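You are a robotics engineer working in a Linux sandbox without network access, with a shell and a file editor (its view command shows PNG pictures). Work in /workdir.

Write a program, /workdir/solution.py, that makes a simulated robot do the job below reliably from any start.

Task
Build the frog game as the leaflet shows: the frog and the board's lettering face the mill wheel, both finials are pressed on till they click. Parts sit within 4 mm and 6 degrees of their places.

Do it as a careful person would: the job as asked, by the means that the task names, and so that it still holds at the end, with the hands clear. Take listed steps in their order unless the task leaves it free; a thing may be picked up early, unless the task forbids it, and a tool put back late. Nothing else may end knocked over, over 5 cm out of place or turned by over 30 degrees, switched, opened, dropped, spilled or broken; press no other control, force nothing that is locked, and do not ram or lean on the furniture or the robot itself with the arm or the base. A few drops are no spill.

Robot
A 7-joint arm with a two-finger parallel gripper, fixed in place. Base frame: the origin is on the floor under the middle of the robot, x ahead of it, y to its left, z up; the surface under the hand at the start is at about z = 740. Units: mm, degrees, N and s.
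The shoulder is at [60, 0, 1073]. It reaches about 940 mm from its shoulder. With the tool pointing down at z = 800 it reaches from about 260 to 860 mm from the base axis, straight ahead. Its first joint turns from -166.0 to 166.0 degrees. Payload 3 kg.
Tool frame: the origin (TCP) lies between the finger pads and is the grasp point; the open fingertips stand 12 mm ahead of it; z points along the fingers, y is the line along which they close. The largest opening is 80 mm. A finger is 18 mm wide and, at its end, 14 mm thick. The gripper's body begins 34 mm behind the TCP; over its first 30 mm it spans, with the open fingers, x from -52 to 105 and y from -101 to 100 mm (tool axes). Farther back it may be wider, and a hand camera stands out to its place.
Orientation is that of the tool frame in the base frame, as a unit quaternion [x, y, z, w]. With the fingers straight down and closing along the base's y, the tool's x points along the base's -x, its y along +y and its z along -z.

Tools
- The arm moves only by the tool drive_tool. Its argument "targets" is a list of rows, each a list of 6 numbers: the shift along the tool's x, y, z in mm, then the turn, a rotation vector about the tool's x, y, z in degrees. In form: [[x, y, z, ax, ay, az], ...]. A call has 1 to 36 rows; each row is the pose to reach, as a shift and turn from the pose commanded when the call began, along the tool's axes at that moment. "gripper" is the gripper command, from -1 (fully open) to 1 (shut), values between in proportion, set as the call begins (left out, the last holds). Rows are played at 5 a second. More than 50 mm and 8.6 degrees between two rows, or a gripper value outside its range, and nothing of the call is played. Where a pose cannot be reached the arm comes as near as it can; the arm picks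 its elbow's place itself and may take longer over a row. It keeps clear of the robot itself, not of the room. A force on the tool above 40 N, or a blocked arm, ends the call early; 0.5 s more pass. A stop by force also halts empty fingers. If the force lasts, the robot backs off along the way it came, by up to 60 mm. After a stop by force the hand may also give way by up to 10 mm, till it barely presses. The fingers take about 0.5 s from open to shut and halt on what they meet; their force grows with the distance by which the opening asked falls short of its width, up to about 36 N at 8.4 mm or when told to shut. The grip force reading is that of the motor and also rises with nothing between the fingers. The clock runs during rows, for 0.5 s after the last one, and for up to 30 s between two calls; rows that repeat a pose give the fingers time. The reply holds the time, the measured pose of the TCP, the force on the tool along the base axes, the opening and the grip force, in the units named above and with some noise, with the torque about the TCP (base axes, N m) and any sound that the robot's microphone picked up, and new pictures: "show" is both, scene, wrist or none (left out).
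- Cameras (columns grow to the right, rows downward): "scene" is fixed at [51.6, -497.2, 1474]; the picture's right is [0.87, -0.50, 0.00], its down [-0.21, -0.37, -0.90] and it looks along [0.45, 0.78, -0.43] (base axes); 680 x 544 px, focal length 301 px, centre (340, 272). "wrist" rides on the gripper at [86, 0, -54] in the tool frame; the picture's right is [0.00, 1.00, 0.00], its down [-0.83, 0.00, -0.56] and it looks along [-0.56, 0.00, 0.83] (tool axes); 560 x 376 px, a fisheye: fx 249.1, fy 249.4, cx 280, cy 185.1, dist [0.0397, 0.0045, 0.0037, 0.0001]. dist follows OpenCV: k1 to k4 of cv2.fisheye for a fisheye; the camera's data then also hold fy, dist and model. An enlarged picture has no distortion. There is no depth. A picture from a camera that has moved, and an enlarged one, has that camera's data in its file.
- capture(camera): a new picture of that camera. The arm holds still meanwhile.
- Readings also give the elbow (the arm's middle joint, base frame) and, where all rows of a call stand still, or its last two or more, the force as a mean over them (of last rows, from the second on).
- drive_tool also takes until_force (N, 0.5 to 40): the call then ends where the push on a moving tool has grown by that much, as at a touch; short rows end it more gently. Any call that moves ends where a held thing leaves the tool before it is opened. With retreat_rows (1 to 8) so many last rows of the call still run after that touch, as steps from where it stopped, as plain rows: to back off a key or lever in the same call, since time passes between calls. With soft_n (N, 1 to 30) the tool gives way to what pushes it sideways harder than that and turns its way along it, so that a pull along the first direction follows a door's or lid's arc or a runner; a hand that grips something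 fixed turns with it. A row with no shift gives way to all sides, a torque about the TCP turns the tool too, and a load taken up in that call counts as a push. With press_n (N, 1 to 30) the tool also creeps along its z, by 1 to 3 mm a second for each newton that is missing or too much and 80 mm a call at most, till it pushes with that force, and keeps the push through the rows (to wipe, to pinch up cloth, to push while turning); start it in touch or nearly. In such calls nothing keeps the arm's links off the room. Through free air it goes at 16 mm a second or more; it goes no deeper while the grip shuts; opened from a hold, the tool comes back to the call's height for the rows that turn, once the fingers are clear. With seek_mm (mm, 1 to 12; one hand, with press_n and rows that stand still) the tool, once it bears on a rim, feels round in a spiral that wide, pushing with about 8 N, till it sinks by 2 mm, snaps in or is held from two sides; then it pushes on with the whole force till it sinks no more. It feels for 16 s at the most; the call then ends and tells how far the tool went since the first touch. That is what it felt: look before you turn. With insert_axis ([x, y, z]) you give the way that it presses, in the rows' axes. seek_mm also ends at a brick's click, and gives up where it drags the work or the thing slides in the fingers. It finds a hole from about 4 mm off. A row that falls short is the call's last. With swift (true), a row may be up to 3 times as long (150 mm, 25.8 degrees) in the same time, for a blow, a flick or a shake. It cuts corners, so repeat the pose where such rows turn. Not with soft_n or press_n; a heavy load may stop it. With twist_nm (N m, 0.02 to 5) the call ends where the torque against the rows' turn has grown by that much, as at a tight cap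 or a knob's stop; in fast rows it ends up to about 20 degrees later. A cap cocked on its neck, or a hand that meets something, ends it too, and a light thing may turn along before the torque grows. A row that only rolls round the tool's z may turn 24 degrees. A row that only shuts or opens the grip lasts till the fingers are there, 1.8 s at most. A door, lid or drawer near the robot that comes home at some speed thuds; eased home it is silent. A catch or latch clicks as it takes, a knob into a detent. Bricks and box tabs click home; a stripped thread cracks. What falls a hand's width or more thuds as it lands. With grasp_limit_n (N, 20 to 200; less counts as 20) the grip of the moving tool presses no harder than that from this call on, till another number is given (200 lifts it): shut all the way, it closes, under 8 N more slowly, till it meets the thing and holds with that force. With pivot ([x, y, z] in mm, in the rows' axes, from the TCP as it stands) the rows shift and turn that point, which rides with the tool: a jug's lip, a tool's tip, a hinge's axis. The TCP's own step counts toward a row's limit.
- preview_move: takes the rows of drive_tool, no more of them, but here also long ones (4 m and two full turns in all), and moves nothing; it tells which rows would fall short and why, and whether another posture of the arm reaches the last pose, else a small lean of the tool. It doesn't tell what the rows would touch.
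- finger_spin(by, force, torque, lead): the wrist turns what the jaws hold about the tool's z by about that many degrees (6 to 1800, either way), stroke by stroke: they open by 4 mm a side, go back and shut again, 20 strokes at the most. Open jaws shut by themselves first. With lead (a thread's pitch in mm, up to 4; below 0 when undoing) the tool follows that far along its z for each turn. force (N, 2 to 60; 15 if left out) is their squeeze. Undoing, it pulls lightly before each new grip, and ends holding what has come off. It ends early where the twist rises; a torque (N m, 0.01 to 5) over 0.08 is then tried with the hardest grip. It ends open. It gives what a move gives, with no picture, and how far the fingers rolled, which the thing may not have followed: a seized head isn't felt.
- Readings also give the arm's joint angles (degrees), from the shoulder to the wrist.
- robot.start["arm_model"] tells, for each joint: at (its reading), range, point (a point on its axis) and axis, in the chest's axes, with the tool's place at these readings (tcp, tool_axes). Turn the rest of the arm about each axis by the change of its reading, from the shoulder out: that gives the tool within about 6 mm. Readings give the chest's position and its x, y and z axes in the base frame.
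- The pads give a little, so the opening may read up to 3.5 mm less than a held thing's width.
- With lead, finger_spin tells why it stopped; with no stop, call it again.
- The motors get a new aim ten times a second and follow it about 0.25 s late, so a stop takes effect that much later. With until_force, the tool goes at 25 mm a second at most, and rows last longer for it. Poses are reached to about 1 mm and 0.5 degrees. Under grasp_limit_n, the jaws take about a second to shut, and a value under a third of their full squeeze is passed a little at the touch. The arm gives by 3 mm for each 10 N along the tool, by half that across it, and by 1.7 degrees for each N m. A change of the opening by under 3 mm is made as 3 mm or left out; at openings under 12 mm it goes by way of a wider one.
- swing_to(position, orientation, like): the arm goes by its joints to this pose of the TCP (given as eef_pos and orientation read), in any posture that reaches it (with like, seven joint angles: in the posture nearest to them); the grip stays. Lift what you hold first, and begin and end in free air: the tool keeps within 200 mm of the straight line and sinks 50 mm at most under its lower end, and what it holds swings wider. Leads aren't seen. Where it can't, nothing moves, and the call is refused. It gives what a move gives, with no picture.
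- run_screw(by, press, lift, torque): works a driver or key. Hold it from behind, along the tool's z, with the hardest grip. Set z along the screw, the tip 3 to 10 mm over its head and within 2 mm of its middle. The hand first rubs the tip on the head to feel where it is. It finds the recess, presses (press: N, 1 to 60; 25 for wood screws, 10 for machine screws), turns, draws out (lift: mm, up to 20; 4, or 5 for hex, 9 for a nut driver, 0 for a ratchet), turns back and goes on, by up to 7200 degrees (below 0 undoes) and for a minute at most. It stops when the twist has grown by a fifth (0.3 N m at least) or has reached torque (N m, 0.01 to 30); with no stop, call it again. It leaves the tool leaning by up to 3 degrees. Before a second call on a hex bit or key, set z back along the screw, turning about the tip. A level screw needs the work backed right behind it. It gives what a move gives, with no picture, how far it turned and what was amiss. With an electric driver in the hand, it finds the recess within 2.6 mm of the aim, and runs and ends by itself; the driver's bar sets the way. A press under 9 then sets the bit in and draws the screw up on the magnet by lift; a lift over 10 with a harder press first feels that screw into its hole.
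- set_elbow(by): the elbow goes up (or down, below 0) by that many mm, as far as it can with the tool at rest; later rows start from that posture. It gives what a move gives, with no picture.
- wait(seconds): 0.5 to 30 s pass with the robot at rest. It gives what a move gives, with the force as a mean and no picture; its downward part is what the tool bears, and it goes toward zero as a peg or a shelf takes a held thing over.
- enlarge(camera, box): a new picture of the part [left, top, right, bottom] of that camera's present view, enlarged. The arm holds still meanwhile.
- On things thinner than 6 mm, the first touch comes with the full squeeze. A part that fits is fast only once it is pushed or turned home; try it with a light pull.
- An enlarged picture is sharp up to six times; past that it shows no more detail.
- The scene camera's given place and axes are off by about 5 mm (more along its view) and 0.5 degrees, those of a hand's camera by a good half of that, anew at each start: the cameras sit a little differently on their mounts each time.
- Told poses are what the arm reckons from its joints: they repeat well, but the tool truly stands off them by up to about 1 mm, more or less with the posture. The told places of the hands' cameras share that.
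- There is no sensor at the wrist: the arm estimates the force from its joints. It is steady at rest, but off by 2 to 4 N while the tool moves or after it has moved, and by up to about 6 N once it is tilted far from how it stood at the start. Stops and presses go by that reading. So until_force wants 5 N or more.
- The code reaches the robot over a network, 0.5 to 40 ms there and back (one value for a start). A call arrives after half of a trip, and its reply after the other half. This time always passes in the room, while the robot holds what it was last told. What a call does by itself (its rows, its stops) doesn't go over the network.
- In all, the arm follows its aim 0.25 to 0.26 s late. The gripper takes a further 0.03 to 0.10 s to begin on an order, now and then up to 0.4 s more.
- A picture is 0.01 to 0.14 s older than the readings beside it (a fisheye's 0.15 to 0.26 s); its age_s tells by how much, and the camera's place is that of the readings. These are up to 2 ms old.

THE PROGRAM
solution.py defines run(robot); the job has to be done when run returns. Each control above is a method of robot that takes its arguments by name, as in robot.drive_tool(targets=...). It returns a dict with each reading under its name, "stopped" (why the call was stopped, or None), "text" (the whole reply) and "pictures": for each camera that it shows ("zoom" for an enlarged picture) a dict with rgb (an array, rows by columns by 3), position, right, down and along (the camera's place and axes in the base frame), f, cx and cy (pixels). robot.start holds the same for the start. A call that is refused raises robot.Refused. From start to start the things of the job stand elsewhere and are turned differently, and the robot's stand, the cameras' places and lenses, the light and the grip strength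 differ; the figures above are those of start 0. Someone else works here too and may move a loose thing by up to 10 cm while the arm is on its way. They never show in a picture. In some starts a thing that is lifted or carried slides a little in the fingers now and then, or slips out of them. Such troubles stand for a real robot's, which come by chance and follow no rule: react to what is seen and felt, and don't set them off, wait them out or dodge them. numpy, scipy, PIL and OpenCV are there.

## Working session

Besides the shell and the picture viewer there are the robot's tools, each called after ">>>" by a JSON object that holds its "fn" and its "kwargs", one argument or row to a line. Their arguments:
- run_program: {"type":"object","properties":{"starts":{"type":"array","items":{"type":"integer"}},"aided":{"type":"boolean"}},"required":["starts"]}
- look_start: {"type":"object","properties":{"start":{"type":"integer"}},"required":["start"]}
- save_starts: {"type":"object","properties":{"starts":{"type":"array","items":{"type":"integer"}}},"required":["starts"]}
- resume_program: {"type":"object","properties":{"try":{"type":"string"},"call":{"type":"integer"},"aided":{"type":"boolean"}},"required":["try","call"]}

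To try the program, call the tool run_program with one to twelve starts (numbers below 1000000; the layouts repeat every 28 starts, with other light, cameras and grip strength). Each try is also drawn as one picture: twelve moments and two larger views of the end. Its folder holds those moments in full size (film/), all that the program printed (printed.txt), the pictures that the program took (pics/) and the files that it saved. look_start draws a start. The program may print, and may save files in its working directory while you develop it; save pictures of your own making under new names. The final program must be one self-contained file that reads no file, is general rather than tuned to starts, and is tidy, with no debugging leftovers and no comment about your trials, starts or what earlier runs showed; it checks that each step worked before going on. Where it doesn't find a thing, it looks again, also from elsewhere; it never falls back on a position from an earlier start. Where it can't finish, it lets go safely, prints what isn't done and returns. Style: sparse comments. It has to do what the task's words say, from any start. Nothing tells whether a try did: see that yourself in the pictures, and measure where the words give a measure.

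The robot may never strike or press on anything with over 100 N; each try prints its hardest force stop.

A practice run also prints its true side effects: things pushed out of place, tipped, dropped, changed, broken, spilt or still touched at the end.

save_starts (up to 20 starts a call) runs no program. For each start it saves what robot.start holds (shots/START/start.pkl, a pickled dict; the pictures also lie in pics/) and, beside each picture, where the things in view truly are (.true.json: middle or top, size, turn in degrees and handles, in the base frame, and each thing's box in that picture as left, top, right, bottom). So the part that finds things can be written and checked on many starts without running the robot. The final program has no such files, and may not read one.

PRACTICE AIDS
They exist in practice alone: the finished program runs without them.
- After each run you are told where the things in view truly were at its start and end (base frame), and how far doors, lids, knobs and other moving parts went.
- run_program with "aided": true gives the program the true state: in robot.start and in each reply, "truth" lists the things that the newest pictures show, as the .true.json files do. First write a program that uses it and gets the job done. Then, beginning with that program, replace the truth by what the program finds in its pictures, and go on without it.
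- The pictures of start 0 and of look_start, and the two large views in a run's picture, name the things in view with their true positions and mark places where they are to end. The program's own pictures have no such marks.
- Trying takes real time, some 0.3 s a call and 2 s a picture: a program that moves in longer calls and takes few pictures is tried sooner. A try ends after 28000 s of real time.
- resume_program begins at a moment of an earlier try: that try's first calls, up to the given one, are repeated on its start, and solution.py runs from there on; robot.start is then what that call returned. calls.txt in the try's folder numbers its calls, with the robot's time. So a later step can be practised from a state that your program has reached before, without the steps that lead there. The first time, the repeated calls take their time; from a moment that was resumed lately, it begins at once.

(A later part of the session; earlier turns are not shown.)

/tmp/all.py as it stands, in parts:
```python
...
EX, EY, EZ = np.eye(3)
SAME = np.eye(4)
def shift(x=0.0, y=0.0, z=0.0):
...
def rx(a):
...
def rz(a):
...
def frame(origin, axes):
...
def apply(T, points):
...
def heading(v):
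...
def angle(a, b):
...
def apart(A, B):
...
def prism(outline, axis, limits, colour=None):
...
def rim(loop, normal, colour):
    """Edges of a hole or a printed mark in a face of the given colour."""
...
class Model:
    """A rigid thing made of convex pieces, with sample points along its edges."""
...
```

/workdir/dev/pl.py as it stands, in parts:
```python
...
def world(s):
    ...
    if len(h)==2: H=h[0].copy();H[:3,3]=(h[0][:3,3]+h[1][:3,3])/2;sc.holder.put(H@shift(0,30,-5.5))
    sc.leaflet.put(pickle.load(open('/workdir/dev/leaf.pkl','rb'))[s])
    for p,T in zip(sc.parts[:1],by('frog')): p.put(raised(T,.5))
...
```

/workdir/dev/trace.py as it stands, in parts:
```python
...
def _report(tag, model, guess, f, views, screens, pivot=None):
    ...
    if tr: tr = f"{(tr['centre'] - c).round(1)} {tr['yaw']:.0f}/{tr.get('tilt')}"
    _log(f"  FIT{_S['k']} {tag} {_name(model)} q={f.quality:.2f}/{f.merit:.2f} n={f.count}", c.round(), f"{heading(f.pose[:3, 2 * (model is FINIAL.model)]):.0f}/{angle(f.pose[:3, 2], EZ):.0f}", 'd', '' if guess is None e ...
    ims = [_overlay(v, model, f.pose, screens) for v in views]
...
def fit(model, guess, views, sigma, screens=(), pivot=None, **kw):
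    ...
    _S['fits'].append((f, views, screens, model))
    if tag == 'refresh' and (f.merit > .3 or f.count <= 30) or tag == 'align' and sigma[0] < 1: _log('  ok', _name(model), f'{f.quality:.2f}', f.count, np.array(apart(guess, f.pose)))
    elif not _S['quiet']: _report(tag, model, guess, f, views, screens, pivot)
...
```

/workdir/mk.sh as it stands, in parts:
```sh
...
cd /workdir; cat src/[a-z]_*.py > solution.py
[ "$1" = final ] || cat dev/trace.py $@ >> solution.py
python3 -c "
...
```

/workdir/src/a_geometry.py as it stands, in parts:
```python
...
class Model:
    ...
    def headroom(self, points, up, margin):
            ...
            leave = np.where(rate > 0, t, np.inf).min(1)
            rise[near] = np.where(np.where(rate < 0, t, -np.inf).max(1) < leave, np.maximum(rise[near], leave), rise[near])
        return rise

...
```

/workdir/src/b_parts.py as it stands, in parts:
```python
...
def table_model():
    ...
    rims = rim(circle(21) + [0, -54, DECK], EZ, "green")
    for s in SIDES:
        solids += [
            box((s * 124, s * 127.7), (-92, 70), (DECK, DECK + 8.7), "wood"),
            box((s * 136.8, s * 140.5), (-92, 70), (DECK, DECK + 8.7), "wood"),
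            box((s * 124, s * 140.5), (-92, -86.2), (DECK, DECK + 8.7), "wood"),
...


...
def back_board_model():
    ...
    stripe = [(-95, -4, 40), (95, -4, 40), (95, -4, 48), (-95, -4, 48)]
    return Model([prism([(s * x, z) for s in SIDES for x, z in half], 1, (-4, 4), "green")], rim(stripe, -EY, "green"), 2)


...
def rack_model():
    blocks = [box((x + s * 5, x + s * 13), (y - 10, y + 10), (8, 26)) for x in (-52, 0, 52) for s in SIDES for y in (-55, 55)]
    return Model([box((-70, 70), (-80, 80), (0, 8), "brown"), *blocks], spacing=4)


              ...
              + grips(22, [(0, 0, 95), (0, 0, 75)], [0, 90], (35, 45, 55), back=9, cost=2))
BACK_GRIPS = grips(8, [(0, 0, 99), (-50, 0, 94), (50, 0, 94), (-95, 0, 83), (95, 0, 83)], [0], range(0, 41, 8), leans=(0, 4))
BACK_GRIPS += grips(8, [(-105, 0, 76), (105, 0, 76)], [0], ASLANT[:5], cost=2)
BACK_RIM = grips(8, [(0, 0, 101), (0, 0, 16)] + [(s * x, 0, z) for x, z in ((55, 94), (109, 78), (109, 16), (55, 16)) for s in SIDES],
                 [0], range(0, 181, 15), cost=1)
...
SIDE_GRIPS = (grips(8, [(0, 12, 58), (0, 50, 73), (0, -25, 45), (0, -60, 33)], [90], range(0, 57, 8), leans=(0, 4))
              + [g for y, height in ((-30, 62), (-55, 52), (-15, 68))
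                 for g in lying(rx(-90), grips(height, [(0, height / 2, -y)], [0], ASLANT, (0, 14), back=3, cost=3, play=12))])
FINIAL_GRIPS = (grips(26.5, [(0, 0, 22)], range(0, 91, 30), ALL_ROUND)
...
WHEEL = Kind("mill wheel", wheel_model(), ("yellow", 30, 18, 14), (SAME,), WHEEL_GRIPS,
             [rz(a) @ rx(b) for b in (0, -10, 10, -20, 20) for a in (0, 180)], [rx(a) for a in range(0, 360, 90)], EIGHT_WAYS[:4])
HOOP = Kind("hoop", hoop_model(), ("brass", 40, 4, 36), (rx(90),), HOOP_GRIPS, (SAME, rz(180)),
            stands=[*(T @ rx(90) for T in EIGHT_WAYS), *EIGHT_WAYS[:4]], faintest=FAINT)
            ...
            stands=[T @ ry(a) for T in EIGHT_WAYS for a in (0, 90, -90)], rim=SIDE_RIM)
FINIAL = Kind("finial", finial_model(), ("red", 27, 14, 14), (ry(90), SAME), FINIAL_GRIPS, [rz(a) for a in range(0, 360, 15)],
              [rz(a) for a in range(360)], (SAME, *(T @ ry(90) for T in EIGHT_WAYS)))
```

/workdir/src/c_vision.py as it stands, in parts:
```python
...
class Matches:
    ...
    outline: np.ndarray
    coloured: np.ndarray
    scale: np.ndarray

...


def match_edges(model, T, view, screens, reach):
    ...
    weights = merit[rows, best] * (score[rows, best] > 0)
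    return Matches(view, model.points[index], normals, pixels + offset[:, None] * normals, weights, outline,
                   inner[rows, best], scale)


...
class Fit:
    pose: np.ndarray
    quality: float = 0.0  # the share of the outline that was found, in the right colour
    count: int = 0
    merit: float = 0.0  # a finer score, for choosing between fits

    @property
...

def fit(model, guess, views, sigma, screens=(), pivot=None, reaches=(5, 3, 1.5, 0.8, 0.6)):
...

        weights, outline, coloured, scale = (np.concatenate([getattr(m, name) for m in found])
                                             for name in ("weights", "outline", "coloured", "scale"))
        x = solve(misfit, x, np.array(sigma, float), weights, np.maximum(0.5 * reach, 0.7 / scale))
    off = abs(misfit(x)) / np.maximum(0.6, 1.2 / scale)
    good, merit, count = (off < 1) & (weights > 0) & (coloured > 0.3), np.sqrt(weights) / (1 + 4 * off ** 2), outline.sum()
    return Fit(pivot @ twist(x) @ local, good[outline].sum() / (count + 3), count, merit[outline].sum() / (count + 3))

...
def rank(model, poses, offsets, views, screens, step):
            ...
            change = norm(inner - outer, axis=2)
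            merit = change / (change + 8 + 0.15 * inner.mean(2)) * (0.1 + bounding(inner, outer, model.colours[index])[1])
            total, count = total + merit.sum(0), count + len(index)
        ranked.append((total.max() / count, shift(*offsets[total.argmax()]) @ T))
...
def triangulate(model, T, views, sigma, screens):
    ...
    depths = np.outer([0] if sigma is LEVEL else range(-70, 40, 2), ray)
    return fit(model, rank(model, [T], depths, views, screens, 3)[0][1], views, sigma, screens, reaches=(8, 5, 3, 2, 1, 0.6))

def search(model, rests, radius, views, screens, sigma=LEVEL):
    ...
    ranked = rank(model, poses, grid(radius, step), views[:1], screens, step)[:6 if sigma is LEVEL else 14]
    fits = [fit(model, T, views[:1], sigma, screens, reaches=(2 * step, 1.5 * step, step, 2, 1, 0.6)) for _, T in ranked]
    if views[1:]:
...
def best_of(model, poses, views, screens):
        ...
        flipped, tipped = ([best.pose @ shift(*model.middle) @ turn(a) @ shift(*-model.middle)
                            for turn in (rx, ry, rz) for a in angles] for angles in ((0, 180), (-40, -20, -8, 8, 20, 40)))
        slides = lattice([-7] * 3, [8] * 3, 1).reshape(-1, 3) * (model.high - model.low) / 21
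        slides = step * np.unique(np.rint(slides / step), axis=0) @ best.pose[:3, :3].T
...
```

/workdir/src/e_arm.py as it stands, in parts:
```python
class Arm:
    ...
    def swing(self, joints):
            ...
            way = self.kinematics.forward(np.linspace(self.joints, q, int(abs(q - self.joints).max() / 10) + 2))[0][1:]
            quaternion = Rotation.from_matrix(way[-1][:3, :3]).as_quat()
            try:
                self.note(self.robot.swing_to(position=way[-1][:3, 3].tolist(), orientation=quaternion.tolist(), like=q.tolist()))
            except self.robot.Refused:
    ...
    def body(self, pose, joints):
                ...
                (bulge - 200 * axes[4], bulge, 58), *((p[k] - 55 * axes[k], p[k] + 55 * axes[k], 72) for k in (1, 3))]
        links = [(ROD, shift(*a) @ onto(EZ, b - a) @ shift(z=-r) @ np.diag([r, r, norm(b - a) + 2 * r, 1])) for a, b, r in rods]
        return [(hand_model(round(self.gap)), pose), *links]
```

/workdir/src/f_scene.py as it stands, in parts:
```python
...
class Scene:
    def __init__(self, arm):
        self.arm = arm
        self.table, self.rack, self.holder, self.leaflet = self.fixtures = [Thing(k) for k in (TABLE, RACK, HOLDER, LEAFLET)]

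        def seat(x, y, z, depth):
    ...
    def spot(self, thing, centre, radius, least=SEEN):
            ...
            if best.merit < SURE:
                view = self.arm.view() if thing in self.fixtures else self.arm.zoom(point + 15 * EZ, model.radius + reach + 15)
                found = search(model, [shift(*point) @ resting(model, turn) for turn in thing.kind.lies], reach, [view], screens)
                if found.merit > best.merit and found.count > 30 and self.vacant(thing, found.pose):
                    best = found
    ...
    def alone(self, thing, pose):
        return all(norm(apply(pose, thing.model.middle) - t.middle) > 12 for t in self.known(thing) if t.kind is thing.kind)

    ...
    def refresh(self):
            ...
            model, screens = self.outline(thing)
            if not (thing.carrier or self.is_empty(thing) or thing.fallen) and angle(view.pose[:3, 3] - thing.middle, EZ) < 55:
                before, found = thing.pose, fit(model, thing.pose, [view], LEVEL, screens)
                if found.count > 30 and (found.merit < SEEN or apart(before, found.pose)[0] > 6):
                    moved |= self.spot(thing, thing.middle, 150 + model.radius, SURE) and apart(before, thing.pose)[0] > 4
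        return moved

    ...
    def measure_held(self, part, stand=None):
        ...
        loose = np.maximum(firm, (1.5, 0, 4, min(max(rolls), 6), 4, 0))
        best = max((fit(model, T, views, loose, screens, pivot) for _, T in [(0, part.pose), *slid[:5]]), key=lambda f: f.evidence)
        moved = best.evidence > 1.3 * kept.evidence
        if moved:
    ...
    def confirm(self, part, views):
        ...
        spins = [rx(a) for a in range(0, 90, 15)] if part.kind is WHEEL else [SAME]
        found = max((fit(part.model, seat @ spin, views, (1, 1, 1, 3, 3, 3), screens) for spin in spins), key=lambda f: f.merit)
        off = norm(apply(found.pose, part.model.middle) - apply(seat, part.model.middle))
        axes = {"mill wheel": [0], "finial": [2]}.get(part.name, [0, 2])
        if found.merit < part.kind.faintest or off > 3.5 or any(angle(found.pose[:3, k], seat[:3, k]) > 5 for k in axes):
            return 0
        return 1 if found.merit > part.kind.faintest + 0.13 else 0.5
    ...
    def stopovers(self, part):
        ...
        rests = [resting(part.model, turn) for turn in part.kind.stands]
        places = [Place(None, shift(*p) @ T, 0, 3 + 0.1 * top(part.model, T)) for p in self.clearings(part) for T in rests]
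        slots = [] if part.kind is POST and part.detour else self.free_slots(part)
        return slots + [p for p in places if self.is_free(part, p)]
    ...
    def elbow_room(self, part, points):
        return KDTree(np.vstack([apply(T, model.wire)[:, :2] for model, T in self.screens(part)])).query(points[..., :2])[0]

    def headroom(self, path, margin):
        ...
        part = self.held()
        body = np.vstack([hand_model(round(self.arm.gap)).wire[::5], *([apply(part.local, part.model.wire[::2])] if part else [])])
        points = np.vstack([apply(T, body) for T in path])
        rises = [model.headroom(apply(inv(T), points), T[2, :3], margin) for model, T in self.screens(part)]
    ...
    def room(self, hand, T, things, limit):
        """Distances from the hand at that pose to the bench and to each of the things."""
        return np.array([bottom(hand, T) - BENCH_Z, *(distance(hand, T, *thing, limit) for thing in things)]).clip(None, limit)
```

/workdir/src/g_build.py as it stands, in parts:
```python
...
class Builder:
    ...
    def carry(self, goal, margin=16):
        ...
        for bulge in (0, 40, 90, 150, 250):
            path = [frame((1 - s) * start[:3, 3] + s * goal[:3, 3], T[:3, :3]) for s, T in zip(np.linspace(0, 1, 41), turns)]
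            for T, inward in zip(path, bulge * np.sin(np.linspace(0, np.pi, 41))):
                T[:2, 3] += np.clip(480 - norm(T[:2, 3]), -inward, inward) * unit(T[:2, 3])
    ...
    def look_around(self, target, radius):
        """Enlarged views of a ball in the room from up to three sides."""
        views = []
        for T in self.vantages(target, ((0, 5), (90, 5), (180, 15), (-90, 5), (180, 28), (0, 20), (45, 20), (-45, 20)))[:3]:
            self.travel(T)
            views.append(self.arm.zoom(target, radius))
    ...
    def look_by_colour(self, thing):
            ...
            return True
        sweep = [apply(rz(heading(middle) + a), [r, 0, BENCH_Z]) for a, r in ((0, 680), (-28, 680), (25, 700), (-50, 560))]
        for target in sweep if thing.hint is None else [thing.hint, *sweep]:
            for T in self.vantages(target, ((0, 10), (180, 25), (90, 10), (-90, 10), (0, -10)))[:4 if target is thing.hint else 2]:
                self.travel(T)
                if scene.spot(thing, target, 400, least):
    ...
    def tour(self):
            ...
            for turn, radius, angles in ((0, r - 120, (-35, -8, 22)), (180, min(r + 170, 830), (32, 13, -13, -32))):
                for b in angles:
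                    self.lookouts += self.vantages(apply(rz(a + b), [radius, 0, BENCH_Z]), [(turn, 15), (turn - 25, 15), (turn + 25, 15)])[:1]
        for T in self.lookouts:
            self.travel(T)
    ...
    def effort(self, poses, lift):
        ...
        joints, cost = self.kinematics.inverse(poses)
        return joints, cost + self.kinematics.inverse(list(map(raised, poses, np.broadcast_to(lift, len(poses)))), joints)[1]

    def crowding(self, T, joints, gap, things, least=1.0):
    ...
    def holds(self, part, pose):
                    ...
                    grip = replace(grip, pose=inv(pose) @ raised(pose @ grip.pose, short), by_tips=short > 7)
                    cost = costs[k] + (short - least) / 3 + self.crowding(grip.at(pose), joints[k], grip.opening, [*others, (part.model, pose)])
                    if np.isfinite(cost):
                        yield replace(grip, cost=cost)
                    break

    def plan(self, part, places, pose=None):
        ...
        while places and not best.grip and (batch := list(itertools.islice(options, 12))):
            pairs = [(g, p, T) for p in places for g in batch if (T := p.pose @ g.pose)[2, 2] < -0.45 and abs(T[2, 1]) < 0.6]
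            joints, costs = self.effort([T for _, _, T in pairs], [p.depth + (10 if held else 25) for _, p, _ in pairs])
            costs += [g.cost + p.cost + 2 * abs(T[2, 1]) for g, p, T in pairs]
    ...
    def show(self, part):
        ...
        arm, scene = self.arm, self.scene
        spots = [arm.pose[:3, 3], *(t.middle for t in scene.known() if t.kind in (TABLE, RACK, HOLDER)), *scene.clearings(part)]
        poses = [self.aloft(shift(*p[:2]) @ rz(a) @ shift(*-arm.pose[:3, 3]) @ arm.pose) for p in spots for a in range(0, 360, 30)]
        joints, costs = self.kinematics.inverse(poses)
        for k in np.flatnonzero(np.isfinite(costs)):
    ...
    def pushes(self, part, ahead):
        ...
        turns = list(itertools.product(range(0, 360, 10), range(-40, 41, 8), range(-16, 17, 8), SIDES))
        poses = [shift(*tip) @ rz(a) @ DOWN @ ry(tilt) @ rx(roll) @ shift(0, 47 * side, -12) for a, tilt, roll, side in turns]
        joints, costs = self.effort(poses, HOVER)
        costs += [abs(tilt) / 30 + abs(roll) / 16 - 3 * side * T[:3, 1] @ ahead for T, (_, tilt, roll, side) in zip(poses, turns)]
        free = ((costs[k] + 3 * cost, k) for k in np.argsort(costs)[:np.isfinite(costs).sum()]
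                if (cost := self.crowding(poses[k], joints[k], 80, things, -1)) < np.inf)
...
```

```bash
cd /workdir && cat > /tmp/e.py <<'E'
import sys; sys.path.insert(0,'/workdir/dev')
from ed import *
rep('a','''            rise[near] = np.where(np.where(rate < 0, t, -np.inf).max(1) < leave, np.maximum(rise[near], leave), rise[near])
''','''            enter = np.where(rate < 0, t, -np.inf).max(1)
            rise[near] = np.where(enter < leave, np.maximum(rise[near], leave), rise[near])
''')
rep('b','''    return Model([prism([(s * x, z) for s in SIDES for x, z in half], 1, (-4, 4), "green")], rim(stripe, -EY, "green"), 2)
''','''    board = prism([(s * x, z) for s in SIDES for x, z in half], 1, (-4, 4), "green")
    return Model([board], rim(stripe, -EY, "green"), 2)
''')
rep('b','''(8, 26)) for x in (-52, 0, 52)''','''(8, 26))
              for x in (-52, 0, 52)''')
rep('b','''    for s in SIDES:
        for outline in (((0, 12), (14, 12), (14, -10), (0, -10)), ((8, -10), (15, -10), (28, -26), (28, -36), (12, -36))):
            solids.append(prism([(s * (gap / 2 + y), z) for y, z in outline], 0, (-9.2, 9.2)))
''','''    tip = (0, 12), (14, 12), (14, -10), (0, -10)
    knuckle = (8, -10), (15, -10), (28, -26), (28, -36), (12, -36)
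    for s, outline in itertools.product(SIDES, (tip, knuckle)):
        solids.append(prism([(s * (gap / 2 + y), z) for y, z in outline], 0, (-9.2, 9.2)))
''')
rep('b','''(95, 0, 83)], [0], range(0, 41, 8), leans=(0, 4))''','''(95, 0, 83)],
                   [0], range(0, 41, 8), leans=(0, 4))''')
rep('b','''grips(8, [(0, 0, 101), (0, 0, 16)] + [(s * x, 0, z) for x, z in ((55, 94), (109, 78), (109, 16), (55, 16)) for s in SIDES],''',
'''grips(8, [(0, 0, 101), (0, 0, 16),
                     *((s * x, 0, z) for x, z in ((55, 94), (109, 78), (109, 16), (55, 16)) for s in SIDES)],''')
rep('b','''              + [g for y, height in ((-30, 62), (-55, 52), (-15, 68))
                 for g in lying(rx(-90), grips(height, [(0''','''              + [g for y, height in ((-30, 62), (-55, 52), (-15, 68)) for g in lying(rx(-90), grips(
                  height, [(0''')
rep('b','''for a in (0, 180)], [rx(a) for a in range(0, 360, 90)], EIGHT''','''for a in (0, 180)],
             [rx(a) for a in range(0, 360, 90)], EIGHT''')
rep('b','''FINIAL_GRIPS, [rz(a) for a in range(0, 360, 15)],
              [rz(a) for a in range(360)], (SAME''','''FINIAL_GRIPS,
              [rz(a) for a in range(0, 360, 15)], [rz(a) for a in range(360)],
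              (SAME''')
# vision
rep('c','''    coloured: np.ndarray
''','')
rep('c','''weights, outline,
                   inner[rows, best], scale)''','weights, outline, scale)')
rep('c','''    quality: float = 0.0  # the share of the outline that was found, in the right colour
    count: int = 0
    merit: float = 0.0  # a finer score, for choosing between fits
''','''    count: int = 0  # of outline samples in sight
    merit: float = 0.0  # how well they match the pictures
''')
rep('c','''        weights, outline, coloured, scale = (np.concatenate([getattr(m, name) for m in found])
                                             for name in ("weights", "outline", "coloured", "scale"))
''','''        weights, outline, scale = (np.concatenate([getattr(m, name) for m in found])
                                   for name in ("weights", "outline", "scale"))
''')
rep('c','''    good, merit, count = (off < 1) & (weights > 0) & (coloured > 0.3), np.sqrt(weights)''','''    merit, count = np.sqrt(weights)''')
rep('c','''good[outline].sum() / (count + 3), count''','count')
rep('c','''            merit = change / (change + 8 + 0.15 * inner.mean(2)) * (0.1 + bounding(inner, outer, model.colours[index])[1])
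''','''            bounded = bounding(inner, outer, model.colours[index])[1]
            merit = change / (change + 8 + 0.15 * inner.mean(2)) * (0.1 + bounded)
''')
rep('c','''    return fit(model, rank(model, [T], depths, views, screens, 3)[0][1], views,''','''    guess = rank(model, [T], depths, views, screens, 3)[0][1]
    return fit(model, guess, views,''')
rep('c','''    fits = [fit(model, T, views[:1], sigma, screens, reaches=(2 * step, 1.5 * step, step, 2, 1, 0.6)) for''','''    reaches = 2 * step, 1.5 * step, step, 2, 1, 0.6
    fits = [fit(model, T, views[:1], sigma, screens, reaches=reaches) for''')
rep('c','''for a in angles] for angles in''','''for a in angles]
                           for angles in''')
# arm
rep('e','''            quaternion = Rotation.from_matrix(way[-1][:3, :3]).as_quat()
''','''            position, quaternion = way[-1][:3, 3].tolist(), Rotation.from_matrix(way[-1][:3, :3]).as_quat().tolist()
''')
rep('e','position=way[-1][:3, 3].tolist(), orientation=quaternion.tolist(),','position=position, orientation=quaternion,')
rep('e','''2 * r, 1])) for a, b, r in rods]''','''2 * r, 1]))
                 for a, b, r in rods]''')
# scene
rep('f','''        self.table, self.rack, self.holder, self.leaflet = self.fixtures = [Thing(k) for k in (TABLE, RACK, HOLDER, LEAFLET)]
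''','''        self.fixtures = [Thing(kind) for kind in (TABLE, RACK, HOLDER, LEAFLET)]
        self.table, self.rack, self.holder, self.leaflet = self.fixtures
''')
rep('f','''                view = self.arm.view() if thing in self.fixtures else self.arm.zoom(point + 15 * EZ, model.radius + reach + 15)
                found = search(model, [shift(*point) @ resting(model, turn) for turn in thing.kind.lies], reach, [view], screens)
''','''                ball = point + 15 * EZ, model.radius + reach + 15
                view = self.arm.view() if thing in self.fixtures else self.arm.zoom(*ball)
                rests = [shift(*point) @ resting(model, turn) for turn in thing.kind.lies]
                found = search(model, rests, reach, [view], screens)
''')
rep('f','''        return all(norm(apply(pose, thing.model.middle) - t.middle) > 12 for''','''        middle = apply(pose, thing.model.middle)
        return all(norm(middle - t.middle) > 12 for''')
rep('f','''            if not (thing.carrier or self.is_empty(thing) or thing.fallen) and angle(view.pose[:3, 3] - thing.middle, EZ) < 55:
                before, found = thing.pose, fit(model, thing.pose, [view], LEVEL, screens)
                if found.count > 30 and (found.merit < SEEN or apart(before, found.pose)[0] > 6):
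                    moved |= self.spot(thing, thing.middle, 150 + model.radius, SURE) and apart(before, thing.pose)[0] > 4
''','''            if thing.carrier or self.is_empty(thing) or thing.fallen or angle(view.pose[:3, 3] - thing.middle, EZ) > 55:
                continue
            before, found = thing.pose, fit(model, thing.pose, [view], LEVEL, screens)
            if found.count > 30 and (found.merit < SEEN or apart(before, found.pose)[0] > 6):
                moved |= self.spot(thing, thing.middle, 150 + model.radius, SURE) and apart(before, thing.pose)[0] > 4
''')
rep('f','''        best = max((fit(model, T, views, loose, screens, pivot) for _, T in [(0, part.pose), *slid[:5]]), key=lambda f: f.evidence)
''','''        fits = [fit(model, T, views, loose, screens, pivot) for _, T in [(0, part.pose), *slid[:5]]]
        best = max(fits, key=lambda f: f.evidence)
''')
rep('f','''        found = max((fit(part.model, seat @ spin, views, (1, 1, 1, 3, 3, 3), screens) for spin in spins), key=lambda f: f.merit)
''','''        fits = [fit(part.model, seat @ spin, views, (1, 1, 1, 3, 3, 3), screens) for spin in spins]
        found = max(fits, key=lambda f: f.merit)
''')
rep('f','''        if found.merit < part.kind.faintest or off > 3.5 or any(angle(found.pose[:3, k], seat[:3, k]) > 5 for k in axes):
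''','''        askew = max(angle(found.pose[:3, k], seat[:3, k]) for k in axes)
        if found.merit < part.kind.faintest or off > 3.5 or askew > 5:
''')
rep('f','''top(part.model, T)) for p in self.clearings''','''top(part.model, T))
                  for p in self.clearings''')
rep('f','''        return KDTree(np.vstack([apply(T, model.wire)[:, :2] for model, T in self.screens(part)])).query(points[..., :2])[0]
''','''        others = np.vstack([apply(T, model.wire) for model, T in self.screens(part)])
        return KDTree(others[:, :2]).query(points[..., :2])[0]
''')
rep('f','''        body = np.vstack([hand_model(round(self.arm.gap)).wire[::5], *([apply(part.local, part.model.wire[::2])] if part else [])])
''','''        load = [apply(part.local, part.model.wire[::2])] if part else []
        body = np.vstack([hand_model(round(self.arm.gap)).wire[::5], *load])
''')
rep('f','''        return np.array([bottom(hand, T) - BENCH_Z, *(distance(hand, T, *thing, limit) for thing in things)]).clip(None, limit)
''','''        return np.minimum([bottom(hand, T) - BENCH_Z, *(distance(hand, T, *thing, limit) for thing in things)], limit)
''')
# build
rep('g','''            path = [frame((1 - s) * start[:3, 3] + s * goal[:3, 3], T[:3, :3]) for s, T in zip(np.linspace(0, 1, 41), turns)]
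''','''            path = [frame(p, T[:3, :3]) for p, T in zip(np.linspace(start[:3, 3], goal[:3, 3], 41), turns)]
''')
rep('g','''        views = []
        for T in self.vantages(target, ((0, 5), (90, 5), (180, 15), (-90, 5), (180, 28), (0, 20), (45, 20), (-45, 20)))[:3]:
''','''        views, choices = [], ((0, 5), (90, 5), (180, 15), (-90, 5), (180, 28), (0, 20), (45, 20), (-45, 20))
        for T in self.vantages(target, choices)[:3]:
''')
rep('g','''        sweep = [apply(rz(heading(middle) + a), [r, 0, BENCH_Z]) for a, r in''','''        sweep = [apply(rz(heading(middle) + a), [r, 0, BENCH_Z])
                 for a, r in''')
rep('g','''            for T in self.vantages(target, ((0, 10), (180, 25), (90, 10), (-90, 10), (0, -10)))[:4 if target is thing.hint else 2]:
''','''            poses = self.vantages(target, ((0, 10), (180, 25), (90, 10), (-90, 10), (0, -10)))
            for T in poses[:4 if target is thing.hint else 2]:
''')
rep('g','''                for b in angles:
                    self.lookouts += self.vantages(apply(rz(a + b), [radius, 0, BENCH_Z]), [(turn, 15), (turn - 25, 15), (turn + 25, 15)])[:1]
''','''                choices = (turn, 15), (turn - 25, 15), (turn + 25, 15)
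                for b in angles:
                    self.lookouts += self.vantages(apply(rz(a + b), [radius, 0, BENCH_Z]), choices)[:1]
''')
rep('g','''        return joints, cost + self.kinematics.inverse(list(map(raised, poses, np.broadcast_to(lift, len(poses)))), joints)[1]
''','''        above = list(map(raised, poses, np.broadcast_to(lift, len(poses))))
        return joints, cost + self.kinematics.inverse(above, joints)[1]
''')
rep('g','''                    cost = costs[k] + (short - least) / 3 + self.crowding(grip.at(pose), joints[k], grip.opening, [*others, (part.model, pose)])
                    if np.isfinite(cost):
                        yield replace(grip, cost=cost)
''','''                    crowding = self.crowding(grip.at(pose), joints[k], grip.opening, [*others, (part.model, pose)])
                    if np.isfinite(crowding):
                        yield replace(grip, cost=costs[k] + (short - least) / 3 + crowding)
''')
rep('g','''for g in batch if (T :=''','''for g in batch
                     if (T :=''')
rep('g','''        spots = [arm.pose[:3, 3], *(t.middle for t in scene.known() if t.kind in (TABLE, RACK, HOLDER)), *scene.clearings(part)]
        poses = [self.aloft(shift(*p[:2]) @ rz(a) @ shift(*-arm.pose[:3, 3]) @ arm.pose) for p in spots for a in range(0, 360, 30)]
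''','''        stands = [t.middle for t in scene.known() if t.kind in (TABLE, RACK, HOLDER)]
        poses = [self.aloft(shift(*p[:2]) @ rz(a) @ shift(*-arm.pose[:3, 3]) @ arm.pose)
                 for p in [arm.pose[:3, 3], *stands, *scene.clearings(part)] for a in range(0, 360, 30)]
''')
rep('g','''-12) for a, tilt, roll, side in turns]''','''-12)
                 for a, tilt, roll, side in turns]''')
rep('g','''@ ahead for T, (_, tilt''','''@ ahead
                  for T, (_, tilt''')
rep('dev/trace.py','q={f.quality:.2f}/{f.merit:.2f}','q={f.merit:.2f}')
rep('dev/trace.py',"f'{f.quality:.2f}'","f'{f.merit:.2f}'")
E
python3 /tmp/e.py && awk 'length>120 {print FILENAME":"FNR":"$0}' src/*.py; grep -n "quality\|\.coloured" src/*.py; ./mk.sh final; (cd dev && time python3 pl.py 3 2>&1 | tail -15)
```

```text
ok 1.0
 3: fr1:0 mi6:19 ho0:10 ho3:28 co1:0 co1:0 ba0:0 si1:8 si0:0 fi3:51 fi4:35
real	0m13.949s
user	0m14.093s
sys	0m0.048s
```

```bash
cd /workdir && ./mk.sh final && wc -l solution.py && grep -n "truth\|open(\|pickle\|imwrite\|_log" solution.py; tail -8 solution.py; cp -r src /tmp/src_v6; ls runs | tail -4
```

```text
ok 0.9
2044 solution.py


def run(robot):
    builder = Builder(robot)
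    try:
        builder.build()
    finally:
        builder.finish()
032_start92
032_start93
032_start94
032_start95
```

>>> {"fn": "run_program", "kwargs": {
  "starts": [100,101],
  "aided": false
}}

```text
start 100: the program ran to its end; ended at 578 s after 523 calls; force stops 0; side effects: none; picture: runs/033_start100/film.png
truly, at the start (base frame, mm): game table middle [288.0, 477.0, 791.0], turned -45.0 degrees; corner post middle [632.0, 391.0, 808.0], turned -50.0 degrees; hoop middle [596.0, 348.0, 779.0], turned -50.0 degrees; corner post middle [670.0, 345.0, 808.0], turned -50.0 degrees; hoop middle [654.0, 279.0, 779.0], turned -50.0 degrees; back board middle [77.0, 699.0, 807.0], turned 44.0 degrees; side board middle [113.0, 662.0, 794.0], turned -46.0 degrees; side board middle [149.0, 624.0, 794.0], turned -46.0 degrees; frog middle [456.0, 559.0, 777.0], turned 26.0 degrees; mill wheel middle [599.0, 97.0, 754.0], turned -110.0 degrees; finial middle [478.0, 275.0, 754.0], turned -65.0 degrees; finial middle [386.0, 238.0, 754.0], turned -1.0 degrees
truly, at the end (base frame, mm): game table middle [288.0, 477.0, 791.0], turned -45.0 degrees; corner post middle [261.0, 635.0, 853.0], turned 45.0 degrees; hoop middle [194.0, 495.0, 823.0], turned 135.0 degrees; corner post middle [447.0, 448.0, 853.0], turned 135.0 degrees; hoop middle [306.0, 382.0, 823.0], turned -45.0 degrees; back board middle [354.0, 541.0, 869.0], turned -45.0 degrees; side board middle [382.0, 383.0, 856.0], turned -45.0 degrees; side board middle [195.0, 570.0, 856.0], turned -45.0 degrees; frog middle [316.0, 505.0, 847.0], turned -45.0 degrees; mill wheel middle [250.0, 439.0, 833.0], turned -45.0 degrees; finial middle [261.0, 635.0, 923.0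], turned -16.0 degrees; finial middle [447.0, 448.0, 923.0], turned -45.0 degrees; board rack middle [113.0, 662.0, 753.0], turned -46.0 degrees; leaflet middle [596.0, 649.0, 873.0], turned -47.0 degrees
The frog game is built.

start 101: the program ran to its end; ended at 662 s after 542 calls; force stops 0; side effects: none; picture: runs/033_start101/film.png
truly, at the start (base frame, mm): game table middle [332.0, 614.0, 791.0], turned 36.0 degrees; corner post middle [605.0, 519.0, 808.0], turned -39.0 degrees; hoop middle [578.0, 470.0, 779.0], turned -39.0 degrees; corner post middle [651.0, 481.0, 808.0], turned -39.0 degrees; hoop middle [648.0, 413.0, 779.0], turned -39.0 degrees; back board middle [62.0, 816.0, 807.0], turned 73.0 degrees; side board middle [111.0, 800.0, 794.0], turned -17.0 degrees; side board middle [161.0, 785.0, 794.0], turned -17.0 degrees; frog middle [482.0, 372.0, 777.0], turned 63.0 degrees; mill wheel middle [610.0, 270.0, 754.0], turned 176.0 degrees; finial middle [393.0, 435.0, 754.0], turned 58.0 degrees; finial middle [393.0, 346.0, 754.0], turned -45.0 degrees
truly, at the end (base frame, mm): game table middle [332.0, 614.0, 791.0], turned 36.0 degrees; corner post middle [172.0, 612.0, 853.0], turned -144.0 degrees; hoop middle [299.0, 524.0, 823.0], turned 36.0 degrees; corner post middle [386.0, 766.0, 853.0], turned 36.0 degrees; hoop middle [429.0, 617.0, 823.0], turned 36.0 degrees; back board middle [279.0, 689.0, 869.0], turned 36.0 degrees; side board middle [439.0, 692.0, 856.0], turned 36.0 degrees; side board middle [225.0, 537.0, 856.0], turned 36.0 degrees; frog middle [310.0, 646.0, 847.0], turned 36.0 degrees; mill wheel middle [364.0, 571.0, 833.0], turned -144.0 degrees; finial middle [172.0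, 612.0, 923.0], turned 42.0 degrees; finial middle [386.0, 766.0, 923.0], turned -174.0 degrees; leaflet middle [588.0, 847.0, 873.0], turned -31.0 degrees; board rack middle [111.0, 800.0, 753.0], turned -17.0 degrees
finial: it is not where it was
The frog game is built.
```

```bash
cd /workdir && ls runs/033_start100 | head -20; df -h . | tail -1; du -sh runs
```

```text
calls.txt
film
film.png
pics
printed.txt
solution.py
/dev/vda        252G  6.7G   75G   9% /
5.3G	runs
```

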